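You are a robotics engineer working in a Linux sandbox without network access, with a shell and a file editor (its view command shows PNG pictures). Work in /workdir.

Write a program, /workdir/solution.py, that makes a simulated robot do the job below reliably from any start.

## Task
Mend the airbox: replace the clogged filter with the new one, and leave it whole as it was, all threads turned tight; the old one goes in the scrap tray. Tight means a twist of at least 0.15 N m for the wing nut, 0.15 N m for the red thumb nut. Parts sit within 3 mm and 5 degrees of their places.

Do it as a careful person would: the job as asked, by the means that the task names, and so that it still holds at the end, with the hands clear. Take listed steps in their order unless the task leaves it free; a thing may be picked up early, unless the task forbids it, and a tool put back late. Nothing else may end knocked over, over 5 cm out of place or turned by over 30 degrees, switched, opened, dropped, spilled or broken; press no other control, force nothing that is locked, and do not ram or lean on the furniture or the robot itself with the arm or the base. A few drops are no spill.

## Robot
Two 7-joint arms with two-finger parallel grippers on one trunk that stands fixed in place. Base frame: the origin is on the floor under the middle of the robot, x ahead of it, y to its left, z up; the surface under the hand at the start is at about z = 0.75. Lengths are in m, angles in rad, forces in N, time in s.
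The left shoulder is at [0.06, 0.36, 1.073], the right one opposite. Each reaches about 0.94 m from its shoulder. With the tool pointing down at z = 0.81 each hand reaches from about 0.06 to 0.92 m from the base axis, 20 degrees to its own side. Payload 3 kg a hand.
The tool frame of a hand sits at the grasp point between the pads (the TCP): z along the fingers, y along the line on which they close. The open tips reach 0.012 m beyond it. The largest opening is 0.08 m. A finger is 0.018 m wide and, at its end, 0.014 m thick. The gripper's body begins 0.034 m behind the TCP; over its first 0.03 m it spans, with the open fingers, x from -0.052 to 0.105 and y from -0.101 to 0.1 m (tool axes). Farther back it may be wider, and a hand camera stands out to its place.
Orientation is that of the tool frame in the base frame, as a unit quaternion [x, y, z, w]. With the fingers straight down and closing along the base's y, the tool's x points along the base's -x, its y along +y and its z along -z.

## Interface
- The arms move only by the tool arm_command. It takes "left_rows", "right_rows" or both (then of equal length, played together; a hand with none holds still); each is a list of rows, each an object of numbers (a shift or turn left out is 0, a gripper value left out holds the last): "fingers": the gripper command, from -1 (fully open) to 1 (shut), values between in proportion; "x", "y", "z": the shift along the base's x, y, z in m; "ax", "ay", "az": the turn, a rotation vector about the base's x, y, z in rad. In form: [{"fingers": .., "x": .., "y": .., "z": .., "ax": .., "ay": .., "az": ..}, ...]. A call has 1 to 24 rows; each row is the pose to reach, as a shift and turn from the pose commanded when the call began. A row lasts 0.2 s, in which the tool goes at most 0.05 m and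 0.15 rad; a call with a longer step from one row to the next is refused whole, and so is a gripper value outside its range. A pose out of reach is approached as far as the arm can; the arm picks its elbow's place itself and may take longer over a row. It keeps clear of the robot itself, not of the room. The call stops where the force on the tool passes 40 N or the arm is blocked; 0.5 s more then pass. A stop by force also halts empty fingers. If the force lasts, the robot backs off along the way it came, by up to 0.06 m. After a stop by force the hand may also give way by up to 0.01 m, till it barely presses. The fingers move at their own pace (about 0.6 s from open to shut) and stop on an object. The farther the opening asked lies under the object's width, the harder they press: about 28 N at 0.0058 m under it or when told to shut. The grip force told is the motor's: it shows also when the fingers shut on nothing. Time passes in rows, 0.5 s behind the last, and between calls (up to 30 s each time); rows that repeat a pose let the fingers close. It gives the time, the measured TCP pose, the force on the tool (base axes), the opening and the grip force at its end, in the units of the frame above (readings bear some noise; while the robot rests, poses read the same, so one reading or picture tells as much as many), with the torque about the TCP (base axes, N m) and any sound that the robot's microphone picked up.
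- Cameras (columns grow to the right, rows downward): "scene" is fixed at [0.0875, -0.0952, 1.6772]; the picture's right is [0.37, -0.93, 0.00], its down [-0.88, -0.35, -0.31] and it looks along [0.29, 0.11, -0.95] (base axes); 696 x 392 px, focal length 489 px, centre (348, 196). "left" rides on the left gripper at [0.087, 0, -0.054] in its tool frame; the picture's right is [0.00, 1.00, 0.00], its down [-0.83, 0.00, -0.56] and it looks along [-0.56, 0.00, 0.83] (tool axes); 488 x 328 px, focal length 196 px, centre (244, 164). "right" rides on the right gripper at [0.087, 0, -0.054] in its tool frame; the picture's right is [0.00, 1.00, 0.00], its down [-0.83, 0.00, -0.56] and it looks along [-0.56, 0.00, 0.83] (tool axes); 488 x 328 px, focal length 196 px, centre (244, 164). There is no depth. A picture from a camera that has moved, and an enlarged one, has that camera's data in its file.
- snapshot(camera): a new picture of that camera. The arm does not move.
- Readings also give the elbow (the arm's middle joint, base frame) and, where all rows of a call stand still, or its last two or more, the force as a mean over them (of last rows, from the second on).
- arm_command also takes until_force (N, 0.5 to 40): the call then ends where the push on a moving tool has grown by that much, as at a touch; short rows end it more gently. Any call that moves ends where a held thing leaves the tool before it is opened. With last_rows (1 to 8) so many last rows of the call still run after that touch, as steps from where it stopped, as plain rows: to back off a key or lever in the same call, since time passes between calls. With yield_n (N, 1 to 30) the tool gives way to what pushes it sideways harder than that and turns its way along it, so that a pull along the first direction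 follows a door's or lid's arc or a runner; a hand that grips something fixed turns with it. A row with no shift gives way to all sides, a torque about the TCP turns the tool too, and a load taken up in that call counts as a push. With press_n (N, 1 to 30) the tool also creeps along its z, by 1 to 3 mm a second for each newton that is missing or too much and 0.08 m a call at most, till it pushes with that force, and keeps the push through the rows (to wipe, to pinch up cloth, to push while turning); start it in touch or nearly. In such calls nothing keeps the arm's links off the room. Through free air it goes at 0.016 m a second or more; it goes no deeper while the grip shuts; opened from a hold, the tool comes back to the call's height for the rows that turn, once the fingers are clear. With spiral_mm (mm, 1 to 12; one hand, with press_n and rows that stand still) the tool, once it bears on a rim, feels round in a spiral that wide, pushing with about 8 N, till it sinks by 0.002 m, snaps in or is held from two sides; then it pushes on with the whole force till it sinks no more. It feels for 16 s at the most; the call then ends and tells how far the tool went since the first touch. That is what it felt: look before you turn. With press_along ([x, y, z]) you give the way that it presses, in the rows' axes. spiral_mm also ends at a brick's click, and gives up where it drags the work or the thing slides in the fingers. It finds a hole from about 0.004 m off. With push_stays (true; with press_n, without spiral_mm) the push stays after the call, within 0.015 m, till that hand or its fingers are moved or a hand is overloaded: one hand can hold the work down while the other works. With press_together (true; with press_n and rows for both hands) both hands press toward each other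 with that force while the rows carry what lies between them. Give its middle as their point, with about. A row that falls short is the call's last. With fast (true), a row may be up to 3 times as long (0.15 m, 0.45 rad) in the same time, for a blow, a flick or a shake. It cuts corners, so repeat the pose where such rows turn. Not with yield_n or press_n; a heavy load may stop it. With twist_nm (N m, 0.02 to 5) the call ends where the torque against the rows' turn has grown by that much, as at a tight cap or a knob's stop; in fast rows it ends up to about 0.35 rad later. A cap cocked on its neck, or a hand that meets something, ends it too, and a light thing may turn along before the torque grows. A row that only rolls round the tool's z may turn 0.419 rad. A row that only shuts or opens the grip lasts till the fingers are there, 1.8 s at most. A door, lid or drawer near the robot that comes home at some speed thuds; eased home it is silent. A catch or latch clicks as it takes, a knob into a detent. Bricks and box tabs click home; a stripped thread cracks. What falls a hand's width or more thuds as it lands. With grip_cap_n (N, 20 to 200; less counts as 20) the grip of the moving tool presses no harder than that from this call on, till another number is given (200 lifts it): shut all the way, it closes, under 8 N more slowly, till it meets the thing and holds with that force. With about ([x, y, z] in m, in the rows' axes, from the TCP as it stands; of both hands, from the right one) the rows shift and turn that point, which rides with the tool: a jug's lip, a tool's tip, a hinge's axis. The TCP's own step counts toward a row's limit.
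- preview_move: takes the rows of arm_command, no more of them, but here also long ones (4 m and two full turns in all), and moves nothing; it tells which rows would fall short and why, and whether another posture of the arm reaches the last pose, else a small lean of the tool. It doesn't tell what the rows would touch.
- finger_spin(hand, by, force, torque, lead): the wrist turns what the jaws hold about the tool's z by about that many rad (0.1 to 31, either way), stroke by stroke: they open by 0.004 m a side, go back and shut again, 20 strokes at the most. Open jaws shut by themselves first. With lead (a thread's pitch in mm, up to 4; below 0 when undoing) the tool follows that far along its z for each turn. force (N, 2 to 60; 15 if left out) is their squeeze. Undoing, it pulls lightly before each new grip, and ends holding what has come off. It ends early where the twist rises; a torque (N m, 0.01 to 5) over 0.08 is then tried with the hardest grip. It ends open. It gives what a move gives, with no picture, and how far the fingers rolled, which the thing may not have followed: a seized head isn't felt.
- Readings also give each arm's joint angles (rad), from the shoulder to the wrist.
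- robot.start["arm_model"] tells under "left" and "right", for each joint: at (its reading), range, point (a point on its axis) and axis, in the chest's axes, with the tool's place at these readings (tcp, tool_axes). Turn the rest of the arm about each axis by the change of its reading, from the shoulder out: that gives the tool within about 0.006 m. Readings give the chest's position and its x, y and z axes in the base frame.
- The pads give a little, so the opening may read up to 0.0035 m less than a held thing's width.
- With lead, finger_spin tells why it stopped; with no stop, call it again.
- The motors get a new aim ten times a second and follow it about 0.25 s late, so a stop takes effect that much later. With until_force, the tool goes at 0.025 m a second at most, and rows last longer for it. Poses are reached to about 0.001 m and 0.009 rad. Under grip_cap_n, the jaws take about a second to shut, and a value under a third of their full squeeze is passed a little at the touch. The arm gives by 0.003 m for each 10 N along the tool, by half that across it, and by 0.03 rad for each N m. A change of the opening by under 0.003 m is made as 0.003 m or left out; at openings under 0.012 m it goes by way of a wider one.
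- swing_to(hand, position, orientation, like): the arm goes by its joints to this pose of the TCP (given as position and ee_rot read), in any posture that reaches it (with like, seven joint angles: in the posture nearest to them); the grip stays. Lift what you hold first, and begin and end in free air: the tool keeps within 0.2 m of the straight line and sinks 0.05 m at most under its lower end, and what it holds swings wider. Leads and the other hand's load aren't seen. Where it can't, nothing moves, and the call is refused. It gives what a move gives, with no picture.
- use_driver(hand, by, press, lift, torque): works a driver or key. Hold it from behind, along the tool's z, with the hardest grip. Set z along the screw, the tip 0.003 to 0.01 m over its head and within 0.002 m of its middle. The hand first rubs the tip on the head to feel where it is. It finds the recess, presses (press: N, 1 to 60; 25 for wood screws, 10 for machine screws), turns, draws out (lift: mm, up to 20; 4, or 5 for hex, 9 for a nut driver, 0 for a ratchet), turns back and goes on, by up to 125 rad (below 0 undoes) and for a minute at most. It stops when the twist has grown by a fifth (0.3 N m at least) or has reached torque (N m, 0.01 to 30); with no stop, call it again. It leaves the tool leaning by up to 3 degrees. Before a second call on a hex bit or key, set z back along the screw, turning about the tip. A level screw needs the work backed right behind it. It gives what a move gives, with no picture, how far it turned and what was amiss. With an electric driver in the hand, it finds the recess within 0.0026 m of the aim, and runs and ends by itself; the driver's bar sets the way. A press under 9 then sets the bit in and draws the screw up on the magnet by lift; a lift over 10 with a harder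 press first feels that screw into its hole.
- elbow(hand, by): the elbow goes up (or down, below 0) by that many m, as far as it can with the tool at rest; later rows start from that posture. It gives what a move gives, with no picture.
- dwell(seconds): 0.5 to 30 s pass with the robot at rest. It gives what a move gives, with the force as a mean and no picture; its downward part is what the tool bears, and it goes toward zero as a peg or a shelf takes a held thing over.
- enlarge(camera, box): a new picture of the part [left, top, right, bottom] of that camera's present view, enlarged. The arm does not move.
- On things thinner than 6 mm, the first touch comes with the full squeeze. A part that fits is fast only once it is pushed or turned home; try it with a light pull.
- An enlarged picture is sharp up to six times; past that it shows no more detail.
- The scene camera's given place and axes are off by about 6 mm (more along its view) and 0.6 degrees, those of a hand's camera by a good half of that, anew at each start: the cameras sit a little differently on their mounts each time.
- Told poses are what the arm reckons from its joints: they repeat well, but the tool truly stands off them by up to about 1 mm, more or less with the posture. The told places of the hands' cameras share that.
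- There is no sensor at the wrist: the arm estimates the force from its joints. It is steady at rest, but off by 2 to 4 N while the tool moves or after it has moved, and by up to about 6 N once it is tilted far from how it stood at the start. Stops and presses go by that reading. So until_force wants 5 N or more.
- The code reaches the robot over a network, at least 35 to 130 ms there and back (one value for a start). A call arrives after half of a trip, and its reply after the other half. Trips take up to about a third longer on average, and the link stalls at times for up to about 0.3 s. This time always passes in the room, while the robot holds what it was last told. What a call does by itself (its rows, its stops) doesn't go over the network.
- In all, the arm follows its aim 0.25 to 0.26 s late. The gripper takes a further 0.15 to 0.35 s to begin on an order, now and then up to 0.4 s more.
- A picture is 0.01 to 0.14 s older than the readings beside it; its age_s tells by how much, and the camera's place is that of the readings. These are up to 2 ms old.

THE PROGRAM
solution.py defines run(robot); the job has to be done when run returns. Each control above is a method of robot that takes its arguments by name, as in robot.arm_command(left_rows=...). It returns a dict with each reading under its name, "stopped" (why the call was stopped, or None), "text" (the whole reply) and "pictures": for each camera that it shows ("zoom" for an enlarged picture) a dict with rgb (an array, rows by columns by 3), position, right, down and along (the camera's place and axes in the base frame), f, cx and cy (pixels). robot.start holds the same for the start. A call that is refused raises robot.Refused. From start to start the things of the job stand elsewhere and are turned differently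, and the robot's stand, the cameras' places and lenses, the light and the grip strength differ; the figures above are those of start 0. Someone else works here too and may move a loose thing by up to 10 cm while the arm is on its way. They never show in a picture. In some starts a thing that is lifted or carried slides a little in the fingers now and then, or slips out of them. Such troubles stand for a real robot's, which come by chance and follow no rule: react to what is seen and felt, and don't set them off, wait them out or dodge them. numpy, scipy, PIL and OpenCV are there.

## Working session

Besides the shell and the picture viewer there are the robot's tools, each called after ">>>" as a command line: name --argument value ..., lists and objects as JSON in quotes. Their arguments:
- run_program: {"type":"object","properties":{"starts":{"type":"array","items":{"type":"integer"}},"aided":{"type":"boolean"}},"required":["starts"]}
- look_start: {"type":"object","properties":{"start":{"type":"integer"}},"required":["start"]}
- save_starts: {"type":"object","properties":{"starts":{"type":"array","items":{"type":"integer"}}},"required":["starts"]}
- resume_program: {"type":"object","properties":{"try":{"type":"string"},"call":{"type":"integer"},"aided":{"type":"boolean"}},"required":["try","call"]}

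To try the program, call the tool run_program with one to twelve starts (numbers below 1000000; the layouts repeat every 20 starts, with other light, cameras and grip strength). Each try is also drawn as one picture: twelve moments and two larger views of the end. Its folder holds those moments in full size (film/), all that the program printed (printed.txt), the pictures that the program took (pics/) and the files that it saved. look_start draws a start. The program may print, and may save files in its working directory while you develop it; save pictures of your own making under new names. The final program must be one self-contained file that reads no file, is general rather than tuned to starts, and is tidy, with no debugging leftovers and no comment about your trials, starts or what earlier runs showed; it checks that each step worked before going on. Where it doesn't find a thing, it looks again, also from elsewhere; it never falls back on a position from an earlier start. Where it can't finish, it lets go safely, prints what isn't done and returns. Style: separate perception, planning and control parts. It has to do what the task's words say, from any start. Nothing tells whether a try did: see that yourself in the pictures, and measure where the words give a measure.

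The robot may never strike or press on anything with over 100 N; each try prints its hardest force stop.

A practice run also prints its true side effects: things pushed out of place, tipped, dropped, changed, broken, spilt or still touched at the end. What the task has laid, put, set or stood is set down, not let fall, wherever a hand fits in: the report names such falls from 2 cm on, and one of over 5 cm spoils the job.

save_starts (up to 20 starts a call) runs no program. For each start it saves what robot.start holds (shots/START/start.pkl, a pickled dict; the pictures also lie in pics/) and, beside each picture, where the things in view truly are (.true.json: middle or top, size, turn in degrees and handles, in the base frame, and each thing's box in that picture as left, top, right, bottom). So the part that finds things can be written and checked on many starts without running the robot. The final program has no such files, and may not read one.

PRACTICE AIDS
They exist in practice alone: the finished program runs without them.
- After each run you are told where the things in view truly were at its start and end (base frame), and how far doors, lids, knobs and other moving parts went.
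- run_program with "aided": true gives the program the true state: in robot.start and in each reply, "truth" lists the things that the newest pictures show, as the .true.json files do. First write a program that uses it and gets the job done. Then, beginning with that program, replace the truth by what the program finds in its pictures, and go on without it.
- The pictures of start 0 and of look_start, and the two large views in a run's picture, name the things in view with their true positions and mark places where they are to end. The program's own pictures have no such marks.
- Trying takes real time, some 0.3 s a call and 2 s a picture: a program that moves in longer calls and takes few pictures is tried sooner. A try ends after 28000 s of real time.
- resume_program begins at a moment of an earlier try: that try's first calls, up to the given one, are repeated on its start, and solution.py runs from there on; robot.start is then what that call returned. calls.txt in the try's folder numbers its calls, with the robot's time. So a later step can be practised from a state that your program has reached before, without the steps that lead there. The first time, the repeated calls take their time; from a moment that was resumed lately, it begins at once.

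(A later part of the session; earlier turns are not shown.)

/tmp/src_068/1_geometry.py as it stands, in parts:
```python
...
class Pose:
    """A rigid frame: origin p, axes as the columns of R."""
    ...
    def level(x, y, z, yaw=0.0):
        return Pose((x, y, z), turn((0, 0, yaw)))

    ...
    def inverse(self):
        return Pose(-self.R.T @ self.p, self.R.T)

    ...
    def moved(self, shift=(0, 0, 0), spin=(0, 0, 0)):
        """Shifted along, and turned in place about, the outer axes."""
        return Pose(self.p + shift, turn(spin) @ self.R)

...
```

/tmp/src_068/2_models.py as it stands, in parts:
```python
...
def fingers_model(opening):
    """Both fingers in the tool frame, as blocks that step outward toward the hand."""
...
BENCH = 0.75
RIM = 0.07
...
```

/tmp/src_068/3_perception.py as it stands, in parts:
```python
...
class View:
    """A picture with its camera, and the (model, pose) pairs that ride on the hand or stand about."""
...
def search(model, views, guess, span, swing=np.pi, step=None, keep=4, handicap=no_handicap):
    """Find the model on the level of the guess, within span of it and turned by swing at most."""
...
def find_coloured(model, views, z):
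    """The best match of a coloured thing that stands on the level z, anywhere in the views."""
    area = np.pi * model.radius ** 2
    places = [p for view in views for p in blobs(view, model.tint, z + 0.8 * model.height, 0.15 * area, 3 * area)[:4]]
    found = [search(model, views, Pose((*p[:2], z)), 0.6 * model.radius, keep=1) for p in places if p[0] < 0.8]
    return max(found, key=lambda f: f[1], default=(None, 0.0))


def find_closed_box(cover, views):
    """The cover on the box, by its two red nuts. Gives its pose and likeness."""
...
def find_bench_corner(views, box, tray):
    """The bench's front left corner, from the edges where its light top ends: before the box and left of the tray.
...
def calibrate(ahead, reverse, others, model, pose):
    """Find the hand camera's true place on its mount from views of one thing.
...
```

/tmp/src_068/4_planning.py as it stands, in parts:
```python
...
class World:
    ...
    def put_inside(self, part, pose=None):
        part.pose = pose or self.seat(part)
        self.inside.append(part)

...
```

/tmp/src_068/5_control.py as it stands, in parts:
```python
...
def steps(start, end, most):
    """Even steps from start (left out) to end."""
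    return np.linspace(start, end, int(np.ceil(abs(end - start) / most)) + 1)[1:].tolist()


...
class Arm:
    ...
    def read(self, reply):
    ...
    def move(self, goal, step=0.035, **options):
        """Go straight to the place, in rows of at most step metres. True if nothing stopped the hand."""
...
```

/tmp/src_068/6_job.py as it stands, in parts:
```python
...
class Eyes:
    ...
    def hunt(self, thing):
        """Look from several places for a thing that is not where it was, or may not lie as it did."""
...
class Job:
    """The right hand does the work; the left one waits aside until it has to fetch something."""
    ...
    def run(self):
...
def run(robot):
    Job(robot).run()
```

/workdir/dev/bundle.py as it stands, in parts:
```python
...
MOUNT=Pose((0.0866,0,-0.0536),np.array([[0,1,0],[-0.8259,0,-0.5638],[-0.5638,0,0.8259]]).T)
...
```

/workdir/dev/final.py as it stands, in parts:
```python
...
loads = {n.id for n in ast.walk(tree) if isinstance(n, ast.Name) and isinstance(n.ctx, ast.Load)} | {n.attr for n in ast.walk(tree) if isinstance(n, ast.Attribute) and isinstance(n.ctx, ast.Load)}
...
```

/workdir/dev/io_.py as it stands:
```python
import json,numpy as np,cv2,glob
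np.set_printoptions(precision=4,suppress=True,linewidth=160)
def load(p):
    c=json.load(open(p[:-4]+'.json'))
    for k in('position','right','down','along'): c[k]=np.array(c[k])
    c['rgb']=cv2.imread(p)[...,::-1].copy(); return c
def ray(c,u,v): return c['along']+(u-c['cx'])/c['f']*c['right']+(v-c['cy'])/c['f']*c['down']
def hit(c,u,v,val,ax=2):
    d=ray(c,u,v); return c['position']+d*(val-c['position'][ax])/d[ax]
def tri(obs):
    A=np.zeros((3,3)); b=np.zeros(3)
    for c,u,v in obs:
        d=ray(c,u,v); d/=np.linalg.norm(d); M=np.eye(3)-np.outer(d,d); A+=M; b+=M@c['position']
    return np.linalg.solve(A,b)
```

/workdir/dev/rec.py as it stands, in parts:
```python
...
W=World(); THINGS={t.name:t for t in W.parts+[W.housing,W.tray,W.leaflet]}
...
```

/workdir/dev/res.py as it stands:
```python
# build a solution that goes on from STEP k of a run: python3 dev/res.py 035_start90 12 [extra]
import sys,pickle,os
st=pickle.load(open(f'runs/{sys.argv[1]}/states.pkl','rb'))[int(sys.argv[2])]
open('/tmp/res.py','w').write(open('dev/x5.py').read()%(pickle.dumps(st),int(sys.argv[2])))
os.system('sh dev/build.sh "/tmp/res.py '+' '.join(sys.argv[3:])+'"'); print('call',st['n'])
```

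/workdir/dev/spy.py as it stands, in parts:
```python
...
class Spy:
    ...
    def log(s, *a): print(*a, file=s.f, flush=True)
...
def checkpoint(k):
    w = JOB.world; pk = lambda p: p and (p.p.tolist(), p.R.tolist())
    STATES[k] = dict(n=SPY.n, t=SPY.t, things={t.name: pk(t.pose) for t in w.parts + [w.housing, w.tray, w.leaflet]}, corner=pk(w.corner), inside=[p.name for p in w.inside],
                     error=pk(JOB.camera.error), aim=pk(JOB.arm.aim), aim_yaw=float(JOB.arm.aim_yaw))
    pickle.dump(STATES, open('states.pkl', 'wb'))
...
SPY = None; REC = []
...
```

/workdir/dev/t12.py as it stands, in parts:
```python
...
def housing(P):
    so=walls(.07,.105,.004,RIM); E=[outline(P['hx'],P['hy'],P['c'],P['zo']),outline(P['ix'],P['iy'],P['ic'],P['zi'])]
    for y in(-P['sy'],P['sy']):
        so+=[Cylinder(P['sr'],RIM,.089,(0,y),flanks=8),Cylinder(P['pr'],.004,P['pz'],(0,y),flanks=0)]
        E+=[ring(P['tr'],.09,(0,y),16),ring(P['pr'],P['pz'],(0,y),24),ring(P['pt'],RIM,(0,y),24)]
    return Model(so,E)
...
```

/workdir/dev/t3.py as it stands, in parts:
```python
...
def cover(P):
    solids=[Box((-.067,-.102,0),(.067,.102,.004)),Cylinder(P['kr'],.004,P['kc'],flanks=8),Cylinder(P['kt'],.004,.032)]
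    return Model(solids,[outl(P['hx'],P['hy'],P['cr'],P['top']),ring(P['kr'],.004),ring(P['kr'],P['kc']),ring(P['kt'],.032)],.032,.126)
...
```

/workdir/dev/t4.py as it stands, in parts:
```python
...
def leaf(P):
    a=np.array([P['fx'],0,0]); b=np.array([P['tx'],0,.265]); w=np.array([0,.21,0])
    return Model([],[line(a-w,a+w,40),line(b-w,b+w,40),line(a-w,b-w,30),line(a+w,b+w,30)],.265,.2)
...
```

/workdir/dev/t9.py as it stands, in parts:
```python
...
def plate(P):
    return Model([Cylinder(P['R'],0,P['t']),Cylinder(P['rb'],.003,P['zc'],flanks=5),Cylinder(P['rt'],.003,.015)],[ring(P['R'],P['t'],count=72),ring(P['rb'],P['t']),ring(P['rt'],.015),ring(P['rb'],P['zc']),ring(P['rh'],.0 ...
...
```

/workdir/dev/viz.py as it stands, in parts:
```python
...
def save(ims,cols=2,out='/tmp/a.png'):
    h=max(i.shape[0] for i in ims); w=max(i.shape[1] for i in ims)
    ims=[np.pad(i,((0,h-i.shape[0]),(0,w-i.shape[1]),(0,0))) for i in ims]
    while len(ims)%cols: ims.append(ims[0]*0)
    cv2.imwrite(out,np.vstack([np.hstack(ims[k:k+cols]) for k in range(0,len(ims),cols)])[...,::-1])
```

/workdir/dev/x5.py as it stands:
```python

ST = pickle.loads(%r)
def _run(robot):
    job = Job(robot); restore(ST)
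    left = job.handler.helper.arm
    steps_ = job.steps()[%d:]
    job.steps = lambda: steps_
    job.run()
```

```bash
cd /workdir && tail -62 runs/069_start182/calls.txt | awk '{printf "%s:%s:%s ", $1,$2,substr($4,1,4)}'; python3 - <<'E'
import glob, json, numpy as np
from PIL import Image
fs=sorted(glob.glob('/workdir/runs/069_start182/pics/*.png'),key=lambda f:int(f.split('/')[-1].split('_')[0]))[-20:]
print()
for f in fs: print(f.split('/')[-1], json.load(open(f[:-4]+'.json'))['position'])
ims=[np.array(Image.open(f).convert('RGB').resize((366,246))) for f in fs]
Image.fromarray(np.vstack([np.hstack(ims[i:i+4]) for i in range(0,20,4)])).save('/tmp/a.png')
E
```

```text
362:621.3:arm_ 363:622.5:arm_ 364:622.5:snap 365:622.6:enla 366:623.8:arm_ 367:623.8:snap 368:623.9:enla 369:625.6:arm_ 370:625.7:snap 371:625.8:enla 372:657.1:arm_ 373:658.3:arm_ 374:659.5:arm_ 375:660.6:arm_ 376:662.4:arm_ 377:663.1:arm_ 378:664.7:arm_ 379:666.4:arm_ 380:667.8:arm_ 381:669.5:arm_ 382:670.9:arm_ 383:671.9:arm_ 384:672.6:arm_ 385:673.4:arm_ 386:674.9:arm_ 387:676.7:arm_ 388:678.0:arm_ 389:679.4:arm_ 390:680.8:arm_ 391:681.7:arm_ 392:682.5:arm_ 393:683.2:arm_ 394:684.8:arm_ 395:686.5:arm_ 396:687.9:arm_ 397:689.5:arm_ 398:691.0:arm_ 399:692.0:arm_ 400:692.7:arm_ 401:693.5:arm_ 402:695.0:arm_ 403:696.8:arm_ 404:698.1:arm_ 405:699.7:arm_ 406:701.0:arm_ 407:702.0:arm_ 408:703.2:arm_ 409:704.3:arm_ 410:705.5:arm_ 411:706.6:arm_ 412:707.8:arm_ 413:708.9:arm_ 414:710.1:arm_ 415:711.2:arm_ 416:712.5:arm_ 417:713.4:elbo 418:714.6:arm_ 419:715.8:elbo 420:716.9:arm_ 421:717.8:elbo 422:718.9:arm_ 423:719.8:elbo 
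354_right.png [0.3357, 0.1449, 0.911]
360_right.png [0.4196, -0.4232, 0.9085]
361_zoom.png [0.4196, -0.4232, 0.9085]
369_right.png [0.3691, -0.1144, 0.9767]
370_zoom.png [0.3689, -0.1149, 0.9767]
371_zoom.png [0.3689, -0.115, 0.9767]
372_zoom.png [0.3689, -0.115, 0.9767]
382_right.png [0.3668, -0.1154, 0.9113]
383_zoom.png [0.3668, -0.1153, 0.9113]
390_right.png [0.5909, -0.3576, 0.8652]
391_zoom.png [0.5909, -0.3576, 0.8652]
403_right.png [0.4113, -0.2654, 1.0234]
406_right.png [0.5844, -0.312, 1.0234]
408_right.png [0.7363, -0.2023, 1.0236]
412_right.png [0.5013, -0.2723, 0.9424]
413_zoom.png [0.5013, -0.2722, 0.9424]
415_right.png [0.5443, -0.1977, 0.9431]
416_zoom.png [0.5442, -0.1975, 0.9432]
418_right.png [0.5447, -0.3471, 0.943]
419_zoom.png [0.5446, -0.347, 0.943]
```

View /tmp/a.png

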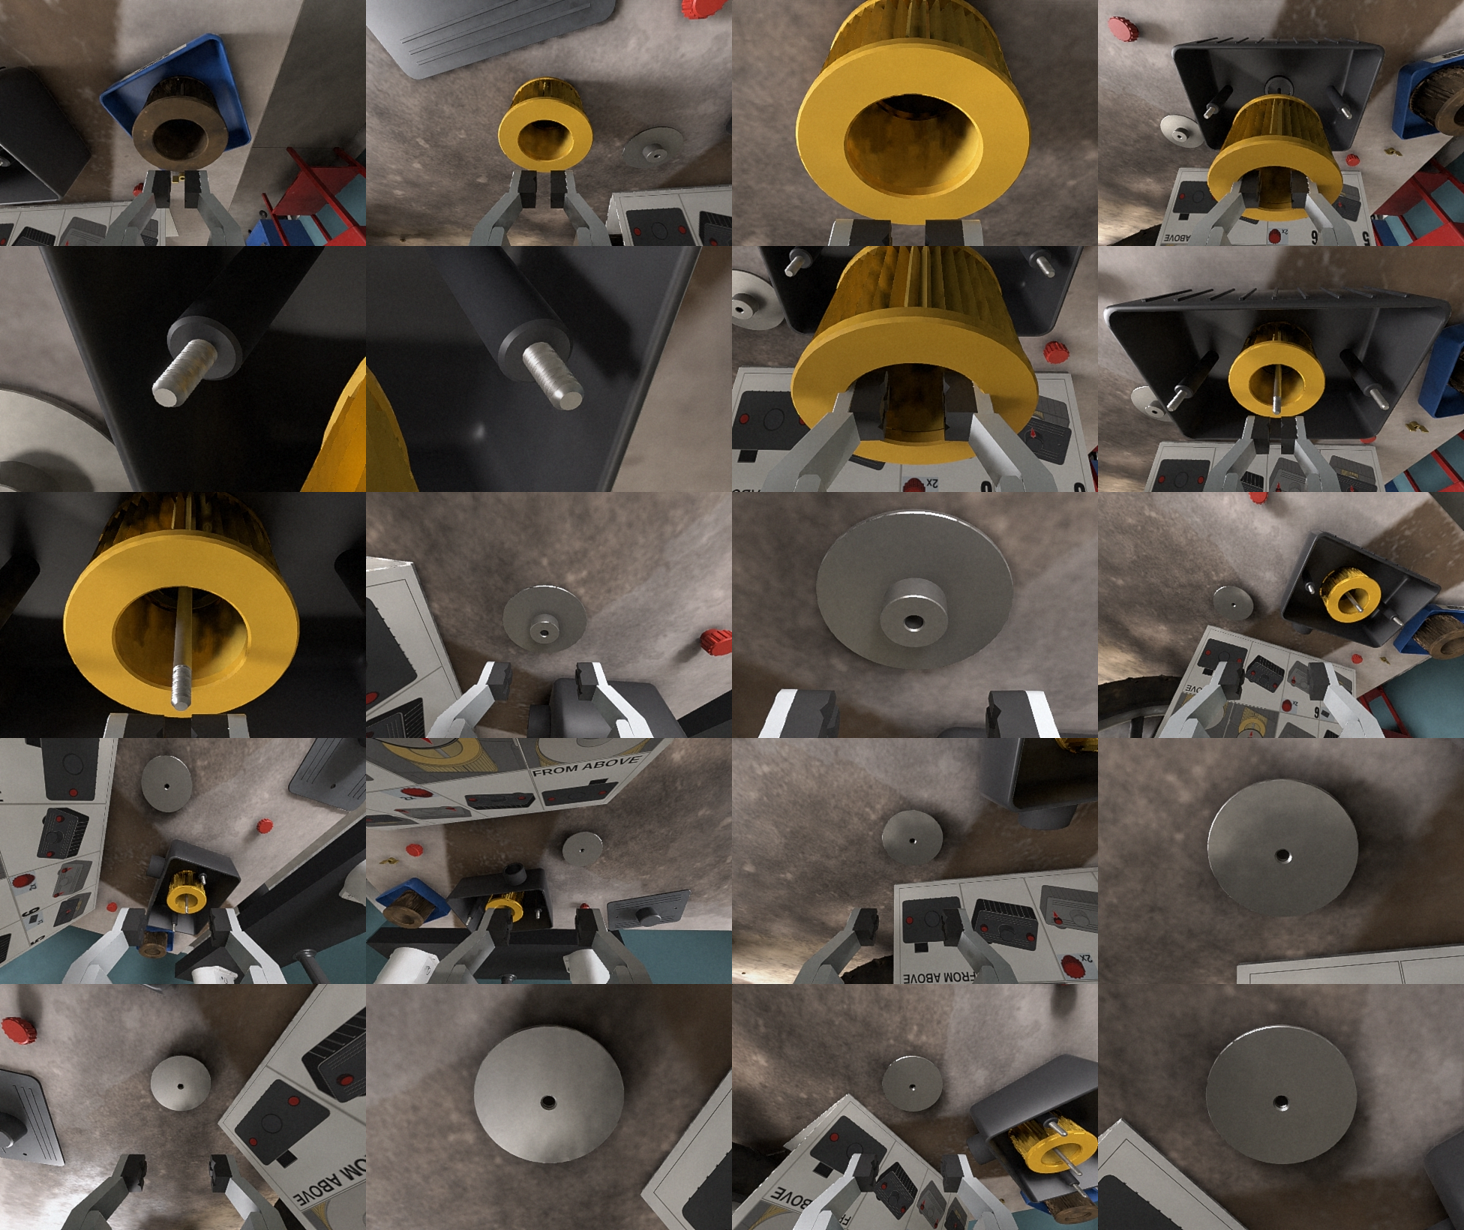

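```bash
cd /workdir && cat src/5_control.py; cat dev/res2.py; cat dev/build.sh
```

```text
# ----------------------------------------------------------------------------
# Control
# ----------------------------------------------------------------------------

ROLL_ROW = 0.405
WRIST_MIDDLE = -0.785
GIVE = 0.0003  # metres that the arm gives for each newton along the tool
ROLL_GIVE = 0.03  # radians that it gives for each newton metre


class Failure(Exception):
    """The job cannot go on."""


class Blocked(Failure):
    """There is no way to where the hand should go."""

    def __str__(self):
        return "no safe way for the hand"


class Lost(Failure):
    """A thing is nowhere to be seen, or lies down in the housing, which is deeper than the fingers are long."""

    def __init__(self, thing, how):
        super().__init__(f"the {thing.name} {how}")
        self.thing = thing


class Slipped(Exception):
    """The held part has left the fingers."""


def steps(start, end, most):
    """Even steps from start (left out) to end."""
    return np.linspace(start, end, int(np.ceil(abs(end - start) / most)) + 1)[1:].tolist()


def finger_command(opening):
    return float(np.clip(1 - 2 * opening / FULL_OPENING, -1, 1))


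class Arm:
    """One arm, with its last readings and the pose that it is commanded to (aim, aim_yaw)."""

    def __init__(self, robot, side):
        self.robot, self.side = robot, side
        self.read(robot.start)
        self.aim, self.aim_yaw = self.pose, self.yaw

    def read(self, reply):
        def value(name):
            return np.array(reply[f"{self.side}_{name}"], float)

        self.pose = Pose(value("position"), Rotation.from_quat(value("ee_rot")).as_matrix())
        self.push, self.twist = value("contact_force")[2], value("moment")[2]
        self.opening, self.squeeze = float(value("grip_width")), float(value("grip_force"))
        self.stopped = reply.get("stopped")
        self.joints = q = value("joint angles")
        rough = (q[0] + q[2] - q[4] - q[6]) * (1 if self.side == "right" else -1)
        self.yaw = rough + wrap(self.pose.yaw - rough)
        self.middle_yaw = self.yaw + q[6] - WRIST_MIDDLE

    @property
    def place(self):
        """The aim as (x, y, z, yaw, pitch)."""
        pitch = pitch_of(self.aim)
        return np.r_[self.aim.p, self.aim_yaw, pitch * (abs(pitch) > 0.02)]

    def command(self, rows, goal, goal_yaw, **options):
        """Play the rows. True if they ran to their end."""
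        self.read(self.robot.arm_command(**{f"{self.side}_rows": rows}, **options))
        self.aim, self.aim_yaw = goal, goal_yaw
        short = np.linalg.norm(self.pose.p - goal.p) > 0.012 or abs(self.yaw - goal_yaw) > 0.1
        if self.stopped or short:
            self.aim, self.aim_yaw = self.pose, self.yaw
        return not (self.stopped or short)

    def wait(self, seconds):
        self.read(self.robot.dwell(seconds=seconds))

    def trust_readings(self):
        """In free air the hand stands at its aim: drop an aim that has strayed from the readings."""
        if np.abs(self.pose.p - self.aim.p).max() > 0.0013:
            self.aim, self.aim_yaw = self.pose, self.yaw

    def move(self, goal, step=0.035, **options):
        """Go straight to the place, in rows of at most step metres. True if nothing stopped the hand."""
        start, goal = self.place, np.asarray(goal, float)
        count = int(np.ceil(max(np.linalg.norm((goal - start)[:3]) / step, np.abs(goal - start)[3:].sum() / 0.135, 1)))
        places = np.linspace(start, goal, count + 1)[1:]
        for first in range(0, count, 20):
            rows = []
            for place in places[first:first + 20]:
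                pose = hand_at(place)
                values = np.r_[pose.p - self.aim.p, turn_vector(pose.R @ self.aim.R.T)]
                rows.append(dict(zip(("x", "y", "z", "ax", "ay", "az"), values.tolist())))
            if not self.command(rows, pose, place[3], **options):
                return False
        return True

    def settle_on(self, goal, **options):
        """Like move, but it makes up for how far the hand now stands beside its aim."""
        return self.move(goal + np.r_[np.clip(self.aim.p - self.pose.p, -0.0015, 0.0015), 0, 0], **options)

    def rise(self, height, step=0.015, **options):
        return self.move(raised(self.place, height), step, **options)

    def back_off(self, distance, step=0.015):
        return self.move(backed(self.place, distance), step)

    def roll(self, yaw):
        """Turn the hand about the upright through the TCP."""
        if self.place[4]:
            return self.move(np.r_[self.place[:3], yaw, self.place[4]])
        angle = yaw - self.aim_yaw
        rows = [{"az": a} for a in steps(0, angle, ROLL_ROW)]
        return abs(angle) < 1e-3 or self.command(rows, self.aim.moved(spin=(0, 0, angle)), yaw)

    @property
    def askew(self):
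        """Has the upper arm wandered round its own axis? That costs reach."""
        return abs(self.joints[2]) > 1.0

    def keep_elbow_up(self):
        if abs(np.sin(self.joints[1]) * np.sin(self.joints[2])) > 0.12:
            with suppress(self.robot.Refused):
                self.read(self.robot.elbow(hand=self.side, by=0.3))

    def straighten(self):
        """Go back to the posture with the elbow over the line from shoulder to hand. The hand strays a little on the way."""
        place = self.place * MIRROR[self.side]
        bearing = np.arctan2(*(place[:2] - SHOULDER)[::-1])
        like = [bearing, 0, 0, self.joints[3], 0, self.joints[5], bearing - place[3]]
        try:
            self.read(self.robot.swing_to(hand=self.side, position=self.aim.p.tolist(), like=np.array(like).tolist(),
                                          orientation=Rotation.from_matrix(self.aim.R).as_quat().tolist()))
        except self.robot.Refused:
            return
        self.aim, self.aim_yaw = self.pose, self.yaw

    def grip(self, opening):
        self.command([{"fingers": finger_command(opening)}], self.aim, self.aim_yaw)

    def regrip(self, opening, position, yaw, sweep=0.0, lean=0.0):
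        """In one call: go to the position, open, roll to the yaw, shut, and roll by the sweep, leaning with that force."""
        shift = dict(zip("xyz", (position - self.aim.p).tolist()))
        back, sink = yaw - self.aim_yaw, lean * GIVE
        rows = [shift, {**shift, "fingers": finger_command(opening)}]
        rows += [{**shift, "az": a} for a in steps(0, back, ROLL_ROW)]
        rows += [{**shift, "az": back, "fingers": 1}]
        rows += [{**shift, "z": shift["z"] - sink, "az": a} for a in steps(back, back + sweep, ROLL_ROW)]
        return self.command(rows, Pose(position - sink * UP, turn((0, 0, back + sweep)) @ self.aim.R), yaw + sweep)

    def twist_through(self, angles, lean=None):
        """Roll through the angles, while the hand leans on the work with that force or keeps its height."""
        sink = 0.0 if lean is None else self.aim.p[2] - self.pose.p[2] + lean * GIVE
        return self.command([{"az": a, "z": -sink} for a in angles], self.aim.moved(-sink * UP, (0, 0, angles[-1])),
                            self.aim_yaw + angles[-1])

    def ease_off(self):
        """Stop leaning on the work."""
        self.twist_through([0.0], 0)

    def felt_twist(self):
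        """The torque against a clockwise roll, but for an offset: from its reading and from how far the wrist lags."""
        return (self.twist + 2 * (self.yaw - self.aim_yaw) / ROLL_GIVE) / 3

    def feel_in(self, width):
        """Feel round with what the hand holds, which bears on a rim, in a spiral of that width, until it sinks in."""
        self.command([{}, {}], self.aim, self.aim_yaw, press_n=8, spiral_mm=1000 * width)
        self.aim, self.aim_yaw = self.pose, self.yaw


class Pilot:
    """Moves the working hand clear of all that is known, and watches over what it holds."""

    def __init__(self, arm, world):
        self.arm, self.world, self.knocks = arm, world, 0
        self.widths = None  # the openings between which the fingers stand while they hold the part

    def grips(self):
        return self.widths[0] < self.arm.opening < self.widths[1]

    def seize(self, part, widths):
        """Close the fingers on the part. True if they come to stand between those openings; else they open again."""
        arm, before, self.widths = self.arm, self.arm.opening, widths
        arm.grip(part.width + 0.009 if part.spread else 0.0)
        if self.grips() and not arm.stopped:
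            return True
        arm.grip(before)
        return False

    def checked(self, went):
        """Pass on how a move ended, unless the held part is gone."""
        part = self.world.held
        if part and not (self.grips() and (part.spread or self.arm.squeeze > 10)):
            self.arm.wait(1.5)
            if not self.grips():
                print(f"The {part.name} has slipped out of the fingers.")
                raise Slipped
        return went

    def follow(self, way):
        """Go from place to place, in short legs between which the elbow is kept up."""
        arm = self.arm
        for corner in way:
            if np.linalg.norm(corner[:3] - arm.aim.p) < 0.01 and abs(corner[3] - arm.aim_yaw) > 0.5 and not arm.place[4]:
                if not self.checked(arm.roll(corner[3])):
                    return False
            start = arm.place
            leg = 0.08 if max(abs(start[4]), abs(corner[4])) > 0.15 else 0.36
            length = max(np.linalg.norm((corner - start)[:3]), np.abs(corner - start)[3:].sum() / 4.5)
            for share in steps(0, 1, leg / length) if length > 0.0005 else ():
                if not self.checked(arm.move(start + share * (corner - start), step=0.03)):
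                    return False
                arm.keep_elbow_up()
                arm.trust_readings()
        return True

    def try_travel(self, goal):
        """Go to the place over or round all that is known. False if there is no way."""
        arm, world, goal = self.arm, self.world, np.array(goal, float)
        if (np.abs(goal - arm.place) < (0.012, 0.012, 0.012, 0.1, 0.1)).all() and self.follow([goal]):
            return True
        for margin in (0.015, 0.03, 0.05):
            balls = hand_balls(arm.opening, world.held, world.hold)
            way = route(world, world.obstacles(), balls, arm.place, goal, margin)
            if way is None:
                return False
            by_feel = min(depth_among_things(balls, goal), way[-2][2] - goal[2])
            if self.follow(way[:-1] + [raised(goal, by_feel)]) and (by_feel < 0.001 or self.feel_down_to(goal)):
                return True
            if "limit" in (arm.stopped or ""):
                self.recoil()
        return False

    def feel_down_to(self, goal):
        """Sink gently to the place. A touch on the way shows that something stands there."""
        arm = self.arm
        if self.checked(arm.move(goal, 0.005, until_force=10)):
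            arm.trust_readings()
            return True
        if "force" in (arm.stopped or ""):
            self.checked(arm.rise(0.03))
            raise Blocked
        return False

    def recoil(self):
        """Rise from something that the hand has run into; give up if that happens again and again."""
        self.knocks += 1
        self.checked(self.arm.rise(0.05, until_force=15))
        if self.knocks > 3:
            raise Failure("the hand keeps running into something that it has not seen")

    def start_afresh(self):
        """Go up into free air and straighten the arm there."""
        for escape in ((0, 0, 0.04), (0.04, 0, 0.02), None):
            if self.try_travel(free_air(self.world)) or not escape:
                break
            self.checked(self.arm.move(self.arm.place + (*escape, 0, 0), 0.015, until_force=15))
        if self.arm.pose.p[2] > BENCH + 0.2:
            self.arm.straighten()
            note("straightened", self.arm.joints)

    def travel_to_any(self, goals):
        """Go to the first of the places to which there is a way. Gives its number."""
        for afresh in (False, True):
            if afresh:
                self.start_afresh()
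            for k, goal in enumerate(goals):
                if self.try_travel(goal):
                    return k
        raise Blocked

    def travel(self, goal):
        self.travel_to_any([goal])

# go on after logged slips: python3 dev/res2.py RUN:CALL:STEP:PART[:NSTEPS] ...
import sys,pickle,os
S={}
for a in sys.argv[1:]:
    run,call,step,part,*n=a.split(':'); t=float([l for l in open(f'runs/{run}/calls.txt') if l.split()[0]==call][0].split()[1])
    S[t]=(pickle.load(open(f'runs/{run}/states.pkl','rb'))[int(step.split('/')[0])],int(step.split('/')[-1]),part,int(n[0]) if n else 99)
open('/tmp/res.py','w').write('''
ST = pickle.loads(%r)
def _run(robot):
    job = Job(robot); st, k, name, n = ST[min(ST, key=lambda t: abs(t - robot.start['t']))]; restore(st)
    w, h = job.world, job.handler; h.arm.aim, h.arm.aim_yaw = h.arm.pose, h.arm.yaw; part = [p for p in w.parts if name in p.name][0]
    w.inside = [p for p in w.inside if p is not part]; part.pose = Pose.level(*h.arm.pose.p[:2], BENCH, part.pose.yaw)
    steps_ = [('hunt', lambda: h.eyes.hunt(part))] + [('aside', lambda: h.set_aside(part))] * (n == 0) + job.steps()[k:k + n]
    job.steps = lambda: steps_
    job.run()
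''' % pickle.dumps(S))
os.system('sh dev/build.sh /tmp/res.py')
cd /workdir; cat src/[1-9]_*.py dev/spy.py $1 > solution.py; python3 -c "import solution"
```

```bash
cd /workdir && sed -n '/^class Model/,/^def cover_model/p' src/2_models.py; sed -n '/^def plate_model/,/^def /p' src/2_models.py; sed -n '/^def hand_pose/,/^def /p' src/1_geometry.py; sed -n 345,372p runs/069_start182/calls.txt | tr '\n' ';'
```

```text
class Model:
    """A thing in its own frame, with the origin in the middle of its underside.

    symmetry is the least turn that leaves it alike (None if it is round);
    tint names its colour, which shows at the paint points;
    rests are the ways in which it may lie after a fall: (tilt, roll about its own axis, headings to try);
    marks are further lines that tell it from other things, and make up its detailed model.
    """

    def __init__(self, solids, edges, symmetry=None, tint=None, paint=None, rests=(), marks=()):
        self.solids, self.edges, self.rests = solids, joined(edges), rests
        self.detailed = Model(solids, [*edges, *marks], symmetry, tint, paint, rests) if marks else self
        self.symmetry, self.tint, self.paint = symmetry, tint, paint
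        self.hull = np.vstack([solid.hull for solid in solids] or [self.edges[0]])
        self.height = self.hull[:, 2].max()
        self.radius = np.hypot(self.hull[:, 0], self.hull[:, 1]).max()
        self.middle = self.height / 2 * UP

    def lowest(self, pose):
        return pose.apply(self.hull)[:, 2].min()

    def lying_at(self, point, rests):
        """Poses with the middle at the point, for each of the rests."""
        attitudes = [turn(2 * np.pi * k / count * UP) @ turn((0, tilt, 0)) @ turn(roll * UP)
                     for tilt, roll, count in rests for k in range(count)]
        return [Pose(point - axes @ self.middle, axes) for axes in attitudes]

    def grounded(self, pose, level):
        """The pose, raised or lowered until its lowest point is on the level."""
        return pose.moved((level - self.lowest(pose)) * UP)

    def settled(self, pose):
        """The pose, turned about the middle to the tilt of a rest if one is near."""
        error, hinge = min((rest[0] - pose.tilt for rest in self.rests), key=abs), np.cross(UP, pose.R[:, 2])
        axes = turn(error * (abs(error) < 0.09) * hinge / (np.linalg.norm(hinge) + 1e-9)) @ pose.R
        return Pose(pose.apply(self.middle) - axes @ self.middle, axes)

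    def hides(self, pose, points, eye, grow):
        """Which of the points this thing, at that pose, hides from the eye."""
        points, eye = pose.local(points), pose.local(eye)
        way = eye - points
        length = np.linalg.norm(way, axis=1, keepdims=True)
        steps = np.r_[np.arange(0.0008, 0.02, 0.0008), np.arange(0.02, 0.2, 0.0025)]
        q = points[:, None] + (way / length)[:, None] * np.minimum(steps, length)[..., None]
        hidden = np.zeros(len(points), bool)
        for solid in self.solids:
            hidden |= solid.contains(q, grow).any(1)
        return hidden

    def near_sight(self, pose, point, radius, eye):
        """Could this thing, at that pose, hide any of the ball round the point?"""
        way = eye - point
        share = np.clip((pose.p - point) @ way / (way @ way), 0, 1)
        return np.linalg.norm(point + share * way - pose.p) < radius + np.linalg.norm(self.hull, axis=1).max()

    def facing_edges(self, pose, eye):
        """The edge points and tangents (own frame) that the thing does not hide itself."""
        flanks = [f for solid in self.solids for f in solid.flanks(pose.local(eye))]
        points, tangents = joined([self.edges] + flanks)
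        keep = ~self.hides(pose, pose.apply(points), eye, -0.0003)
        return points[keep], tangents[keep]

    def seen_edges(self, pose, view):
        """Those of the facing edges that the view shows."""
        points, tangents = self.facing_edges(pose, view.pose.p)
        keep = view.shows(pose.apply(points))
        for other, where in view.blockers:
            if (other.detailed is not self.detailed and keep.any()
                    and other.near_sight(where, pose.p, self.radius + self.height, view.pose.p)):
                keep[keep] = ~other.hides(where, pose.apply(points[keep]), view.pose.p, 0.0004)
        return points[keep], tangents[keep]


def fingers_model(opening):
    """Both fingers in the tool frame, as blocks that step outward toward the hand."""
    blocks = [(0.0, 0.015, -0.007, 0.0125), (0.003, 0.021, -0.013, -0.002),
              (0.006, 0.027, -0.022, -0.008), (0.003, 0.029, -0.045, -0.02)]
    solids = [Box((-0.0095, side * (opening / 2 + inner), back), (0.0095, side * (opening / 2 + outer), front))
              for side in (-1, 1) for inner, outer, back, front in blocks]
    return Model(solids, [ring(0.001, 0)])


BENCH = 0.75
RIM = 0.07
STUD_Y = 0.08
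SIDE_STUD_TOP = 0.086
MIDDLE_STUD_TOP = 0.09


def walls(half_x, half_y, thickness, height):
    return [Box((s * half_x, -half_y + 0.01, 0), (s * (half_x - thickness), half_y - 0.01, height)) for s in (-1, 1)] + \
           [Box((-half_x + 0.01, s * half_y, 0), (half_x - 0.01, s * (half_y - thickness), height)) for s in (-1, 1)]


def cover_model():
def plate_model():
    solids = [Cylinder(0.0402, 0, 0.0026), Cylinder(0.0131, 0.003, 0.0146, flanks=5), Cylinder(0.0126, 0.003, 0.015)]
    edges = [ring(0.0402, 0.0026, count=72), ring(0.0131, 0.0026, count=32), ring(0.0131, 0.0146, count=32),
             ring(0.0126, 0.015, count=32), ring(0.004, 0.015, count=16)]
    rests = [(0, 0, 1), (0.2, 0, 8), (0.4, 0, 12), (0.6, 0, 16), (0.85, 0, 20), (1.1, 0, 24), (1.35, 0, 24),
             (1.6, 0, 24), (2.9, 0, 8), (np.pi, 0, 1)]
    return Model(solids, edges, rests=rests, marks=[ring(0.0402, 0, count=72), ring(0.004, 0, count=24)])


def filter_model(tint=None):
def hand_pose(position, yaw, pitch=0.0):
    """Fingers down, rolled to the yaw and pitched about their closing line; a pitch over 0 raises the camera."""
    return Pose(position, turn((0, 0, yaw)) @ turn((0, pitch, 0)) @ DOWN)


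def pitch_of(hand):
345 593.5 s arm_command;346 595.3 s arm_command;347 596.9 s arm_command;348 598.1 s arm_command;349 599.4 s arm_command;350 601.1 s arm_command;351 603.1 s dwell;352 604.7 s arm_command;353 606.0 s arm_command;354 607.0 s arm_command;355 608.6 s arm_command;356 608.6 s snapshot;357 611.6 s arm_command;358 611.6 s snapshot;359 613.8 s arm_command;360 613.9 s snapshot;361 618.4 s arm_command;362 621.3 s arm_command;363 622.5 s arm_command;364 622.5 s snapshot;365 622.6 s enlarge;366 623.8 s arm_command;367 623.8 s snapshot;368 623.9 s enlarge;369 625.6 s arm_command;370 625.7 s snapshot;371 625.8 s enlarge;372 657.1 s arm_command;
```

```bash
cd /workdir && cat dev/bundle.py | head -20; ls runs/069_start182/pics | head -40 | tr '\n' ' '; cat > /tmp/o182.py <<'E'
import sys; sys.path.insert(0,'/workdir/dev')
from rec import *
d='runs/069_start182'
fs=sorted([f for f in glob.glob(d+'/pics/*.png') if '/000_' not in f],key=lambda f:int(f.split('/')[-1].split('_')[0]))
def view(f):
    v=View(load(f)); tool=v.told*MOUNT.inverse(); return View(load(f),None,[(fingers_model(0.08),tool)],[])
vs=[view(f) for f in fs[:14]]
far=vs[:2]; box,sc=find_closed_box(W.cover.model,far); print(box.p,sc)
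c=vs[2:]
error,box,sc=calibrate(far+c[0:4]+c[8:12],c[4:6],c[6:8],W.cover.model,box); print(error.p,box.p,sc)
tray,_=find_coloured(W.tray.model,far,BENCH); corner,cs=find_bench_corner(far,box,tray); leaf,ls=search(W.leaflet.model,far,Pose(np.r_[box.p[:2],BENCH]+(0.28,0,0)),0.18,0.35)
print(tray.p,corner.p,corner.yaw,cs,leaf.p,leaf.yaw,ls)
pk=lambda p:(p.p.tolist(),p.R.tolist())
pickle.dump(dict(error=pk(error),corner=pk(corner),leaflet=pk(leaf),tray=pk(tray),housing=pk(box.moved((0,0,-RIM)))),open('/tmp/o182.pkl','wb'))
E
python3 /tmp/o182.py
```

```text
import sys,glob; sys.path.insert(0,'/workdir/dev')
from io_ import *; from percept import *; from viz import *
MOUNT=Pose((0.0866,0,-0.0536),np.array([[0,1,0],[-0.8259,0,-0.5638],[-0.5638,0,0.8259]]).T)
def mk(p,err=None,w=0.08):
    v=View(load(p),err); v.tool=v.told*MOUNT.inverse(); v.blockers=[(fingers_model(w),v.tool)]; v.riders=list(v.blockers); return v
def bundle(views,scene,P,free,rounds=((0.002,0.0015,0.001),(0.0007,0.0005,0.0004,0.0003),(0.0003,0.0002,0.0002))):
    """scene(P,i,view)->[(model,pose)]; P has ex,ey,ez,rx,ry,rz,fs"""
    f0=[v.f for v in views]
    def setcam(P):
        e=Pose((P['ex'],P['ey'],P['ez']),turn((P['rx'],P['ry'],P['rz'])))
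        for v,f in zip(views,f0): v.pose=v.told*e; v.f=f*(1+P.get('fs',0))
    def alle(m,p,v): return joined([m.edges]+[f for s in m.solids for f in s.flanks(p.local(v.pose.p))])
    for rs in rounds:
        setcam(P); masks=[]
        for i,v in enumerate(views):
            items=scene(P,i,v); mm=[]
            for m,p in items:
                pts,_=alle(m,p,v); w=p.apply(pts); k=v.shows(w)&~m.hides(p,w,v.pose.p,-0.0003)
                for o,q in items+v.blockers:
                    if o is not m: k&=~o.hides(q,w,v.pose.p,0.0004 if (o,q) in v.blockers else -0.0002)
000_left.json 000_left.png 000_right.json 000_right.png 000_scene.json 000_scene.png 006_right.json 006_right.png 009_right.json 009_right.png 011_right.json 011_right.png 012_zoom.json 012_zoom.png 014_right.json 014_right.png 015_zoom.json 015_zoom.png 019_right.json 019_right.png 020_zoom.json 020_zoom.png 023_right.json 023_right.png 024_zoom.json 024_zoom.png 028_right.json 028_right.png 029_zoom.json 029_zoom.png 031_right.json 031_right.png 032_zoom.json 032_zoom.png 036_right.json 036_right.png 037_zoom.json 037_zoom.png 076_right.json 076_right.png [ 0.4559 -0.1053  0.82  ] 0.6532182602303699
[ 0.0038 -0.0018  0.0011] [ 0.4547 -0.1029  0.82  ] 0.6342585023122045
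[0.4217 0.1453 0.75  ] [0.2787 0.2513 0.75  ] -0.0 0.8353798985481262 [ 0.7466 -0.0826  0.75  ] 0.12304448990889391 0.6579351232733559
```

```bash
cd /workdir && cp /tmp/o182.pkl dev/o182.pkl && cat > dev/h182.py <<'E'
# python3 dev/h182.py [body.py]: resume 069_start182 at call 371 (inverted plate); state from truth
import pickle,os,sys
body=open(sys.argv[1]).read() if len(sys.argv)>1 else '''
    steps_ = [('hunt', lambda: h.eyes.hunt(w.plate))] + job.steps()[8:9]
    job.steps = lambda: steps_
    job.run()
'''
open('/tmp/res.py','w').write('''
O = pickle.loads(%r)
def _run(robot):
    job = Job(robot); w, h = job.world, job.handler; arm = h.arm; un = lambda p: Pose(*p)
    arm.aim, arm.aim_yaw = arm.pose, arm.yaw; start = arm.place
    job.camera.error, w.corner, w.leaflet.pose, w.tray.pose, w.housing.pose = (un(O[k]) for k in ('error', 'corner', 'leaflet', 'tray', 'housing'))
    arm.move((0.42, -0.2, 1.1, 0, 0.3)); SPY.snapshot(camera='right'); T = list(SPY.truth)
    SPY.log([(t['name'], t.get('centre'), t.get('yaw'), t.get('tilt')) for t in T])
    def at(key, k=0): return [t for t in T if key in t['name'] and 'centre' in t][k]
    def lv(t, z=BENCH): return Pose.level(*t['centre'][:2], z, np.radians(t['yaw'] + 90))
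    hp = lv(at('filter housing')) * Pose((-0.014, 0, 0)); w.housing.pose = hp
    w.cover.pose = lv(at('cover')); w.wing_nut.pose = lv(at('wing')); w.old_filter.pose = lv(at('clogged'), BENCH + 0.004)
    nuts = sorted([t for t in T if 'thumb' in t['name']], key=lambda t: t['centre'][1])
    for n, t in zip(w.thumb_nuts, nuts): n.pose = lv(t)
    w.put_inside(w.new_filter); w.plate.pose = lv(at('plate'))
    checkpoint(8)
''' % pickle.dumps(pickle.load(open('dev/o182.pkl','rb'))) + body)
os.system('sh dev/build.sh /tmp/res.py')
E
python3 dev/h182.py
```

```text
(no output)
```

>>> resume_program --try "069_start182" --call 371 --aided true

```text
start 182: the program ran to its end; ended at 747 s after 76 calls; force stops 0; side effects: none; picture: runs/071_start182/film.png
truly, at the start (base frame, m): air filter housing middle [0.469, -0.102, 0.795], turned -83.0 degrees; new filter middle [0.507, -0.424, 0.779], turned -100.0 degrees; housing cover middle [0.455, -0.103, 0.836], turned -83.0 degrees; red thumb nut middle [0.446, -0.024, 0.833], turned -83.0 degrees; red thumb nut middle [0.464, -0.183, 0.833], turned -83.0 degrees; scrap tray top [0.423, 0.146, 0.754], turned -64.0 degrees; scrap tray middle [0.423, 0.146, 0.765], turned -64.0 degrees; airbox leaflet middle [0.746, -0.084, 0.883], turned -83.0 degrees
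truly, at the end (base frame, m): air filter housing middle [0.465, -0.101, 0.795], turned -81.0 degrees; new filter middle [0.452, -0.103, 0.783], turned -75.0 degrees; filter end plate middle [0.632, -0.231, 0.757], turned 49.0 degrees; housing cover middle [0.375, -0.484, 0.766], turned -75.0 degrees; wing nut middle [0.552, 0.146, 0.758], turned -90.0 degrees; red thumb nut middle [0.403, -0.303, 0.759], turned -128.0 degrees; red thumb nut middle [0.584, 0.072, 0.759], turned 139.0 degrees; clogged filter middle [0.422, 0.145, 0.783], turned -90.0 degrees; scrap tray top [0.423, 0.146, 0.754], turned -64.0 degrees
Looking for the end plate.
Stopped: the end plate lies where the hand cannot get at it.
Not done: fit the end plate.
cpu 64
```

```bash
cd /workdir; cut -c1-230 runs/071_start182/log.txt | sed -n '1,4p;/examined/,$p' | head -70
```

```text
  c1 t628 n10  p[0.4198, -0.1996, 1.0995] y-0.00 F[-0.8, 0.8, -1.3] Mz0.36 w0.0439 g0.0 q-0.3,0.0  
[('air filter housing', [0.465, -0.101, 0.795], -81.0, 0), ('new filter', [0.452, -0.103, 0.783], -75.0, 0), ('filter end plate', [0.588, -0.272, 0.757], 85.0, 180), ('housing cover', [0.375, -0.484, 0.766], -75.0, 0), ('wing nut'
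STEP c2 11
HUNT c2 end plate
examined c22 end plate at[0.588, -0.272, 0.7641] yaw90.2 err[-0.11 -0.03 -0.44] tyaw175.0 tilt180 3.1263 [0.5879, -0.2723, 0.7691] 0.8535
examined c22 end plate at[0.588, -0.2721, 0.7641] yaw-135.1 err[-0.12 -0.04 -0.43] tyaw175.0 tilt180 3.1261 [0.5879, -0.272, 0.7566] 0.8531
STEP c22 12
  c23 t682 n1  p[0.5878, -0.2723, 0.8891] y1.04 F[-2.5, 0.4, -0.3] Mz0.22 w0.08 g0.0 q0.2,0.1  
  c24 t683 n3  p[0.573, -0.2988, 0.8896] y1.05 F[-1.9, 0.0, -1.5] Mz0.14 w0.08 g0.0 q0.2,0.3  
  c25 t684 n3  p[0.5571, -0.3251, 0.8896] y1.04 F[-0.8, 0.8, 0.7] Mz0.1 w0.08 g0.1 q0.2,0.4  
  c26 t685 n2  p[0.5576, -0.3251, 0.8286] y1.05 F[-0.5, 0.3, -0.4] Mz0.21 w0.08 g0.1 q0.3,0.4  
  c27 t686 n0 {'hand': 'right', 'by': 0.3} p[0.5575, -0.3249, 0.8289] y1.05 F[-0.7, 0.4, 0.0] Mz0.17 w0.08 g0.2 q0.3,0.4  
  c28 t688 n6 {'until_force': 10} p[0.5577, -0.3246, 0.8035] y1.05 F[-1.7, 0.1, 1.6] Mz0.19 w0.08 g0.1 q0.4,0.4  
rim c28 end plate [0.577, -0.29, 0.766, 1.047, -0.58]
  c29 t689 n1  p[0.5577, -0.3247, 0.8036] y1.05 F[-1.7, 0.1, 1.5] Mz0.19 w0.08 g0.1 q0.4,0.4  
  c30 t690 n5 {'until_force': 8} p[0.5637, -0.314, 0.7846] y1.05 F[-2.0, 0.4, -0.6] Mz0.16 w0.08 g0.1 q0.5,0.4  
  c31 t692 n6 {'until_force': 8} p[0.5703, -0.3034, 0.7663] y1.05 F[-3.1, 0.8, -0.2] Mz0.05 w0.08 g0.0 q0.6,0.4  
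  c32 t693 n4 {'until_force': 8} p[0.5775, -0.2901, 0.7661] y1.05 F[-3.4, -0.2, -0.5] Mz0.05 w0.08 g0.0 q0.6,0.4  
  c33 t695 n1  p[0.5774, -0.29, 0.766] y1.05 F[-3.5, -0.2, -0.4] Mz0.06 w0.0 g35.0 q0.6,0.4  
  c34 t696 n1  p[0.5774, -0.29, 0.766] y1.05 F[-3.5, -0.3, -0.4] Mz0.06 w0.08 g0.0 q0.6,0.4  
  c35 t697 n2  p[0.5569, -0.325, 0.8038] y1.05 F[-1.4, 1.5, -0.4] Mz-0.06 w0.08 g0.0 q0.4,0.4  
  c36 t698 n1  p[0.5571, -0.3251, 0.8036] y1.05 F[-1.5, 1.6, -0.5] Mz-0.06 w0.08 g0.0 q0.4,0.4  
rim c36 end plate [0.577, -0.29, 0.766, 1.047, -0.58]
  c37 t698 n1  p[0.5571, -0.3251, 0.8036] y1.05 F[-1.5, 1.6, -0.5] Mz-0.06 w0.08 g0.0 q0.4,0.4  
  c38 t700 n5 {'until_force': 8} p[0.5636, -0.3139, 0.7843] y1.05 F[-2.2, 2.9, 2.4] Mz0.11 w0.08 g0.1 q0.5,0.4  
  c39 t702 n6 {'until_force': 8} p[0.5704, -0.3035, 0.7662] y1.05 F[-2.1, 1.0, 1.3] Mz0.23 w0.08 g0.2 q0.6,0.4  
  c40 t703 n4 {'until_force': 8} p[0.5772, -0.2902, 0.766] y1.05 F[-0.9, 0.8, -0.4] Mz0.18 w0.08 g0.1 q0.6,0.4  
  c41 t705 n1  p[0.5771, -0.2901, 0.766] y1.05 F[-0.8, 0.8, -0.4] Mz0.16 w0.0 g34.5 q0.6,0.4  
  c42 t706 n1  p[0.5771, -0.2901, 0.766] y1.05 F[-0.8, 0.8, -0.4] Mz0.17 w0.08 g0.1 q0.6,0.4  
  c43 t707 n2  p[0.5574, -0.3242, 0.8034] y1.05 F[-0.9, 1.4, -0.3] Mz0.18 w0.08 g0.0 q0.4,0.4  
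  c44 t708 n1  p[0.5576, -0.3243, 0.8033] y1.05 F[-1.0, 1.2, -0.2] Mz0.18 w0.08 g0.0 q0.4,0.4  
rim c44 end plate [0.577, -0.29, 0.766, 1.047, -0.58]
  c45 t709 n1  p[0.5576, -0.3243, 0.8033] y1.05 F[-1.0, 1.2, -0.2] Mz0.16 w0.08 g0.0 q0.4,0.4  
  c46 t710 n5 {'until_force': 8} p[0.5643, -0.3141, 0.7852] y1.05 F[-2.3, 0.9, 0.7] Mz0.1 w0.08 g0.1 q0.5,0.4  
  c47 t712 n6 {'until_force': 8} p[0.5692, -0.3028, 0.7659] y1.05 F[-2.1, 1.1, -0.2] Mz0.12 w0.08 g0.0 q0.6,0.4  
  c48 t713 n4 {'until_force': 8} p[0.5774, -0.2901, 0.7657] y1.05 F[-2.8, 0.8, -0.1] Mz-0.02 w0.08 g0.0 q0.6,0.4  
  c49 t715 n1  p[0.5774, -0.2903, 0.7661] y1.05 F[-2.9, 0.9, -0.9] Mz-0.04 w0.0 g34.6 q0.6,0.4  
  c50 t717 n1  p[0.5774, -0.2903, 0.7661] y1.05 F[-2.8, 0.9, -0.9] Mz-0.04 w0.0798 g0.0 q0.6,0.4  
  c51 t718 n2  p[0.5569, -0.3246, 0.8031] y1.05 F[-1.7, 2.1, -0.9] Mz-0.03 w0.0798 g0.1 q0.4,0.4  
  c52 t718 n1  p[0.5572, -0.3245, 0.8033] y1.05 F[-1.9, 2.3, -0.4] Mz-0.05 w0.0798 g0.0 q0.4,0.4  
rim c52 end plate [0.577, -0.29, 0.766, 1.047, -0.58]
  c53 t719 n1  p[0.5572, -0.3245, 0.8033] y1.05 F[-1.9, 2.3, -0.4] Mz-0.05 w0.0798 g0.0 q0.4,0.4  
  c54 t721 n5 {'until_force': 8} p[0.5639, -0.3132, 0.7846] y1.05 F[-0.9, 0.6, -0.3] Mz0.02 w0.0798 g0.0 q0.5,0.4  
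  c55 t722 n6 {'until_force': 8} p[0.5698, -0.3043, 0.7663] y1.05 F[-2.2, -1.6, 0.0] Mz0.05 w0.0798 g0.1 q0.6,0.4  
  c56 t724 n4 {'until_force': 8} p[0.5773, -0.2905, 0.7661] y1.05 F[-0.4, 0.0, -1.9] Mz0.09 w0.0798 g0.0 q0.6,0.4  
  c57 t725 n1  p[0.5774, -0.2901, 0.7662] y1.05 F[-0.5, 0.2, -1.9] Mz0.08 w0.0 g34.6 q0.6,0.4  
  c58 t727 n1  p[0.5774, -0.2901, 0.7662] y1.05 F[-0.5, 0.2, -1.9] Mz0.07 w0.08 g0.0 q0.6,0.4  
  c59 t728 n2  p[0.5576, -0.3248, 0.8036] y1.05 F[0.5, -0.5, -2.1] Mz0.17 w0.08 g0.1 q0.4,0.4  
  c60 t729 n1  p[0.5575, -0.3248, 0.8038] y1.05 F[0.1, -0.4, -1.6] Mz0.13 w0.0439 g0.0 q0.4,0.4  
TROUBLE c60 Traceback (most recent call last):
  File "solution.py", line 2680, in run
    to_do[0][1]()
    ~~~~~~~~~~~^^
  File "solution.py", line 2625, in put_on
    self.handler.carry(part, self.handler.install)
    ~~~~~~~~~~~~~~~~~~^^^^^^^^^^^^^^^^^^^^^^^^^^^^
  File "solution.py", line 2398, in carry
    self.pick(part)
    ~~~~~~~~~^^^^^^
  File "solution.py", line 2253, in pick
    grip = self.reach_for(part, failed)
  File "solution.py", line 2237, in reach_for
    self.hover_over(part, failed)
    ~~~~~~~~~~~~~~~^^^^^^^^^^^^^^
  File "solution.py", line 2057, in hover_over
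    raise Failure(f"the {part.name} lies where the hand cannot get at it")
<run_path>.Failure: the end plate lies where the hand cannot get at it

  c61 t730 n3  p[0.5572, -0.3247, 0.8766] y1.05 F[-0.2, 0.9, -1.7] Mz0.02 w0.0439 g0.0 q0.2,0.4  
  c62 t731 n3  p[0.5572, -0.3249, 0.9492] y1.05 F[-0.6, -0.7, -0.9] Mz0.13 w0.0439 g0.0 q-0.0,0.3  
```

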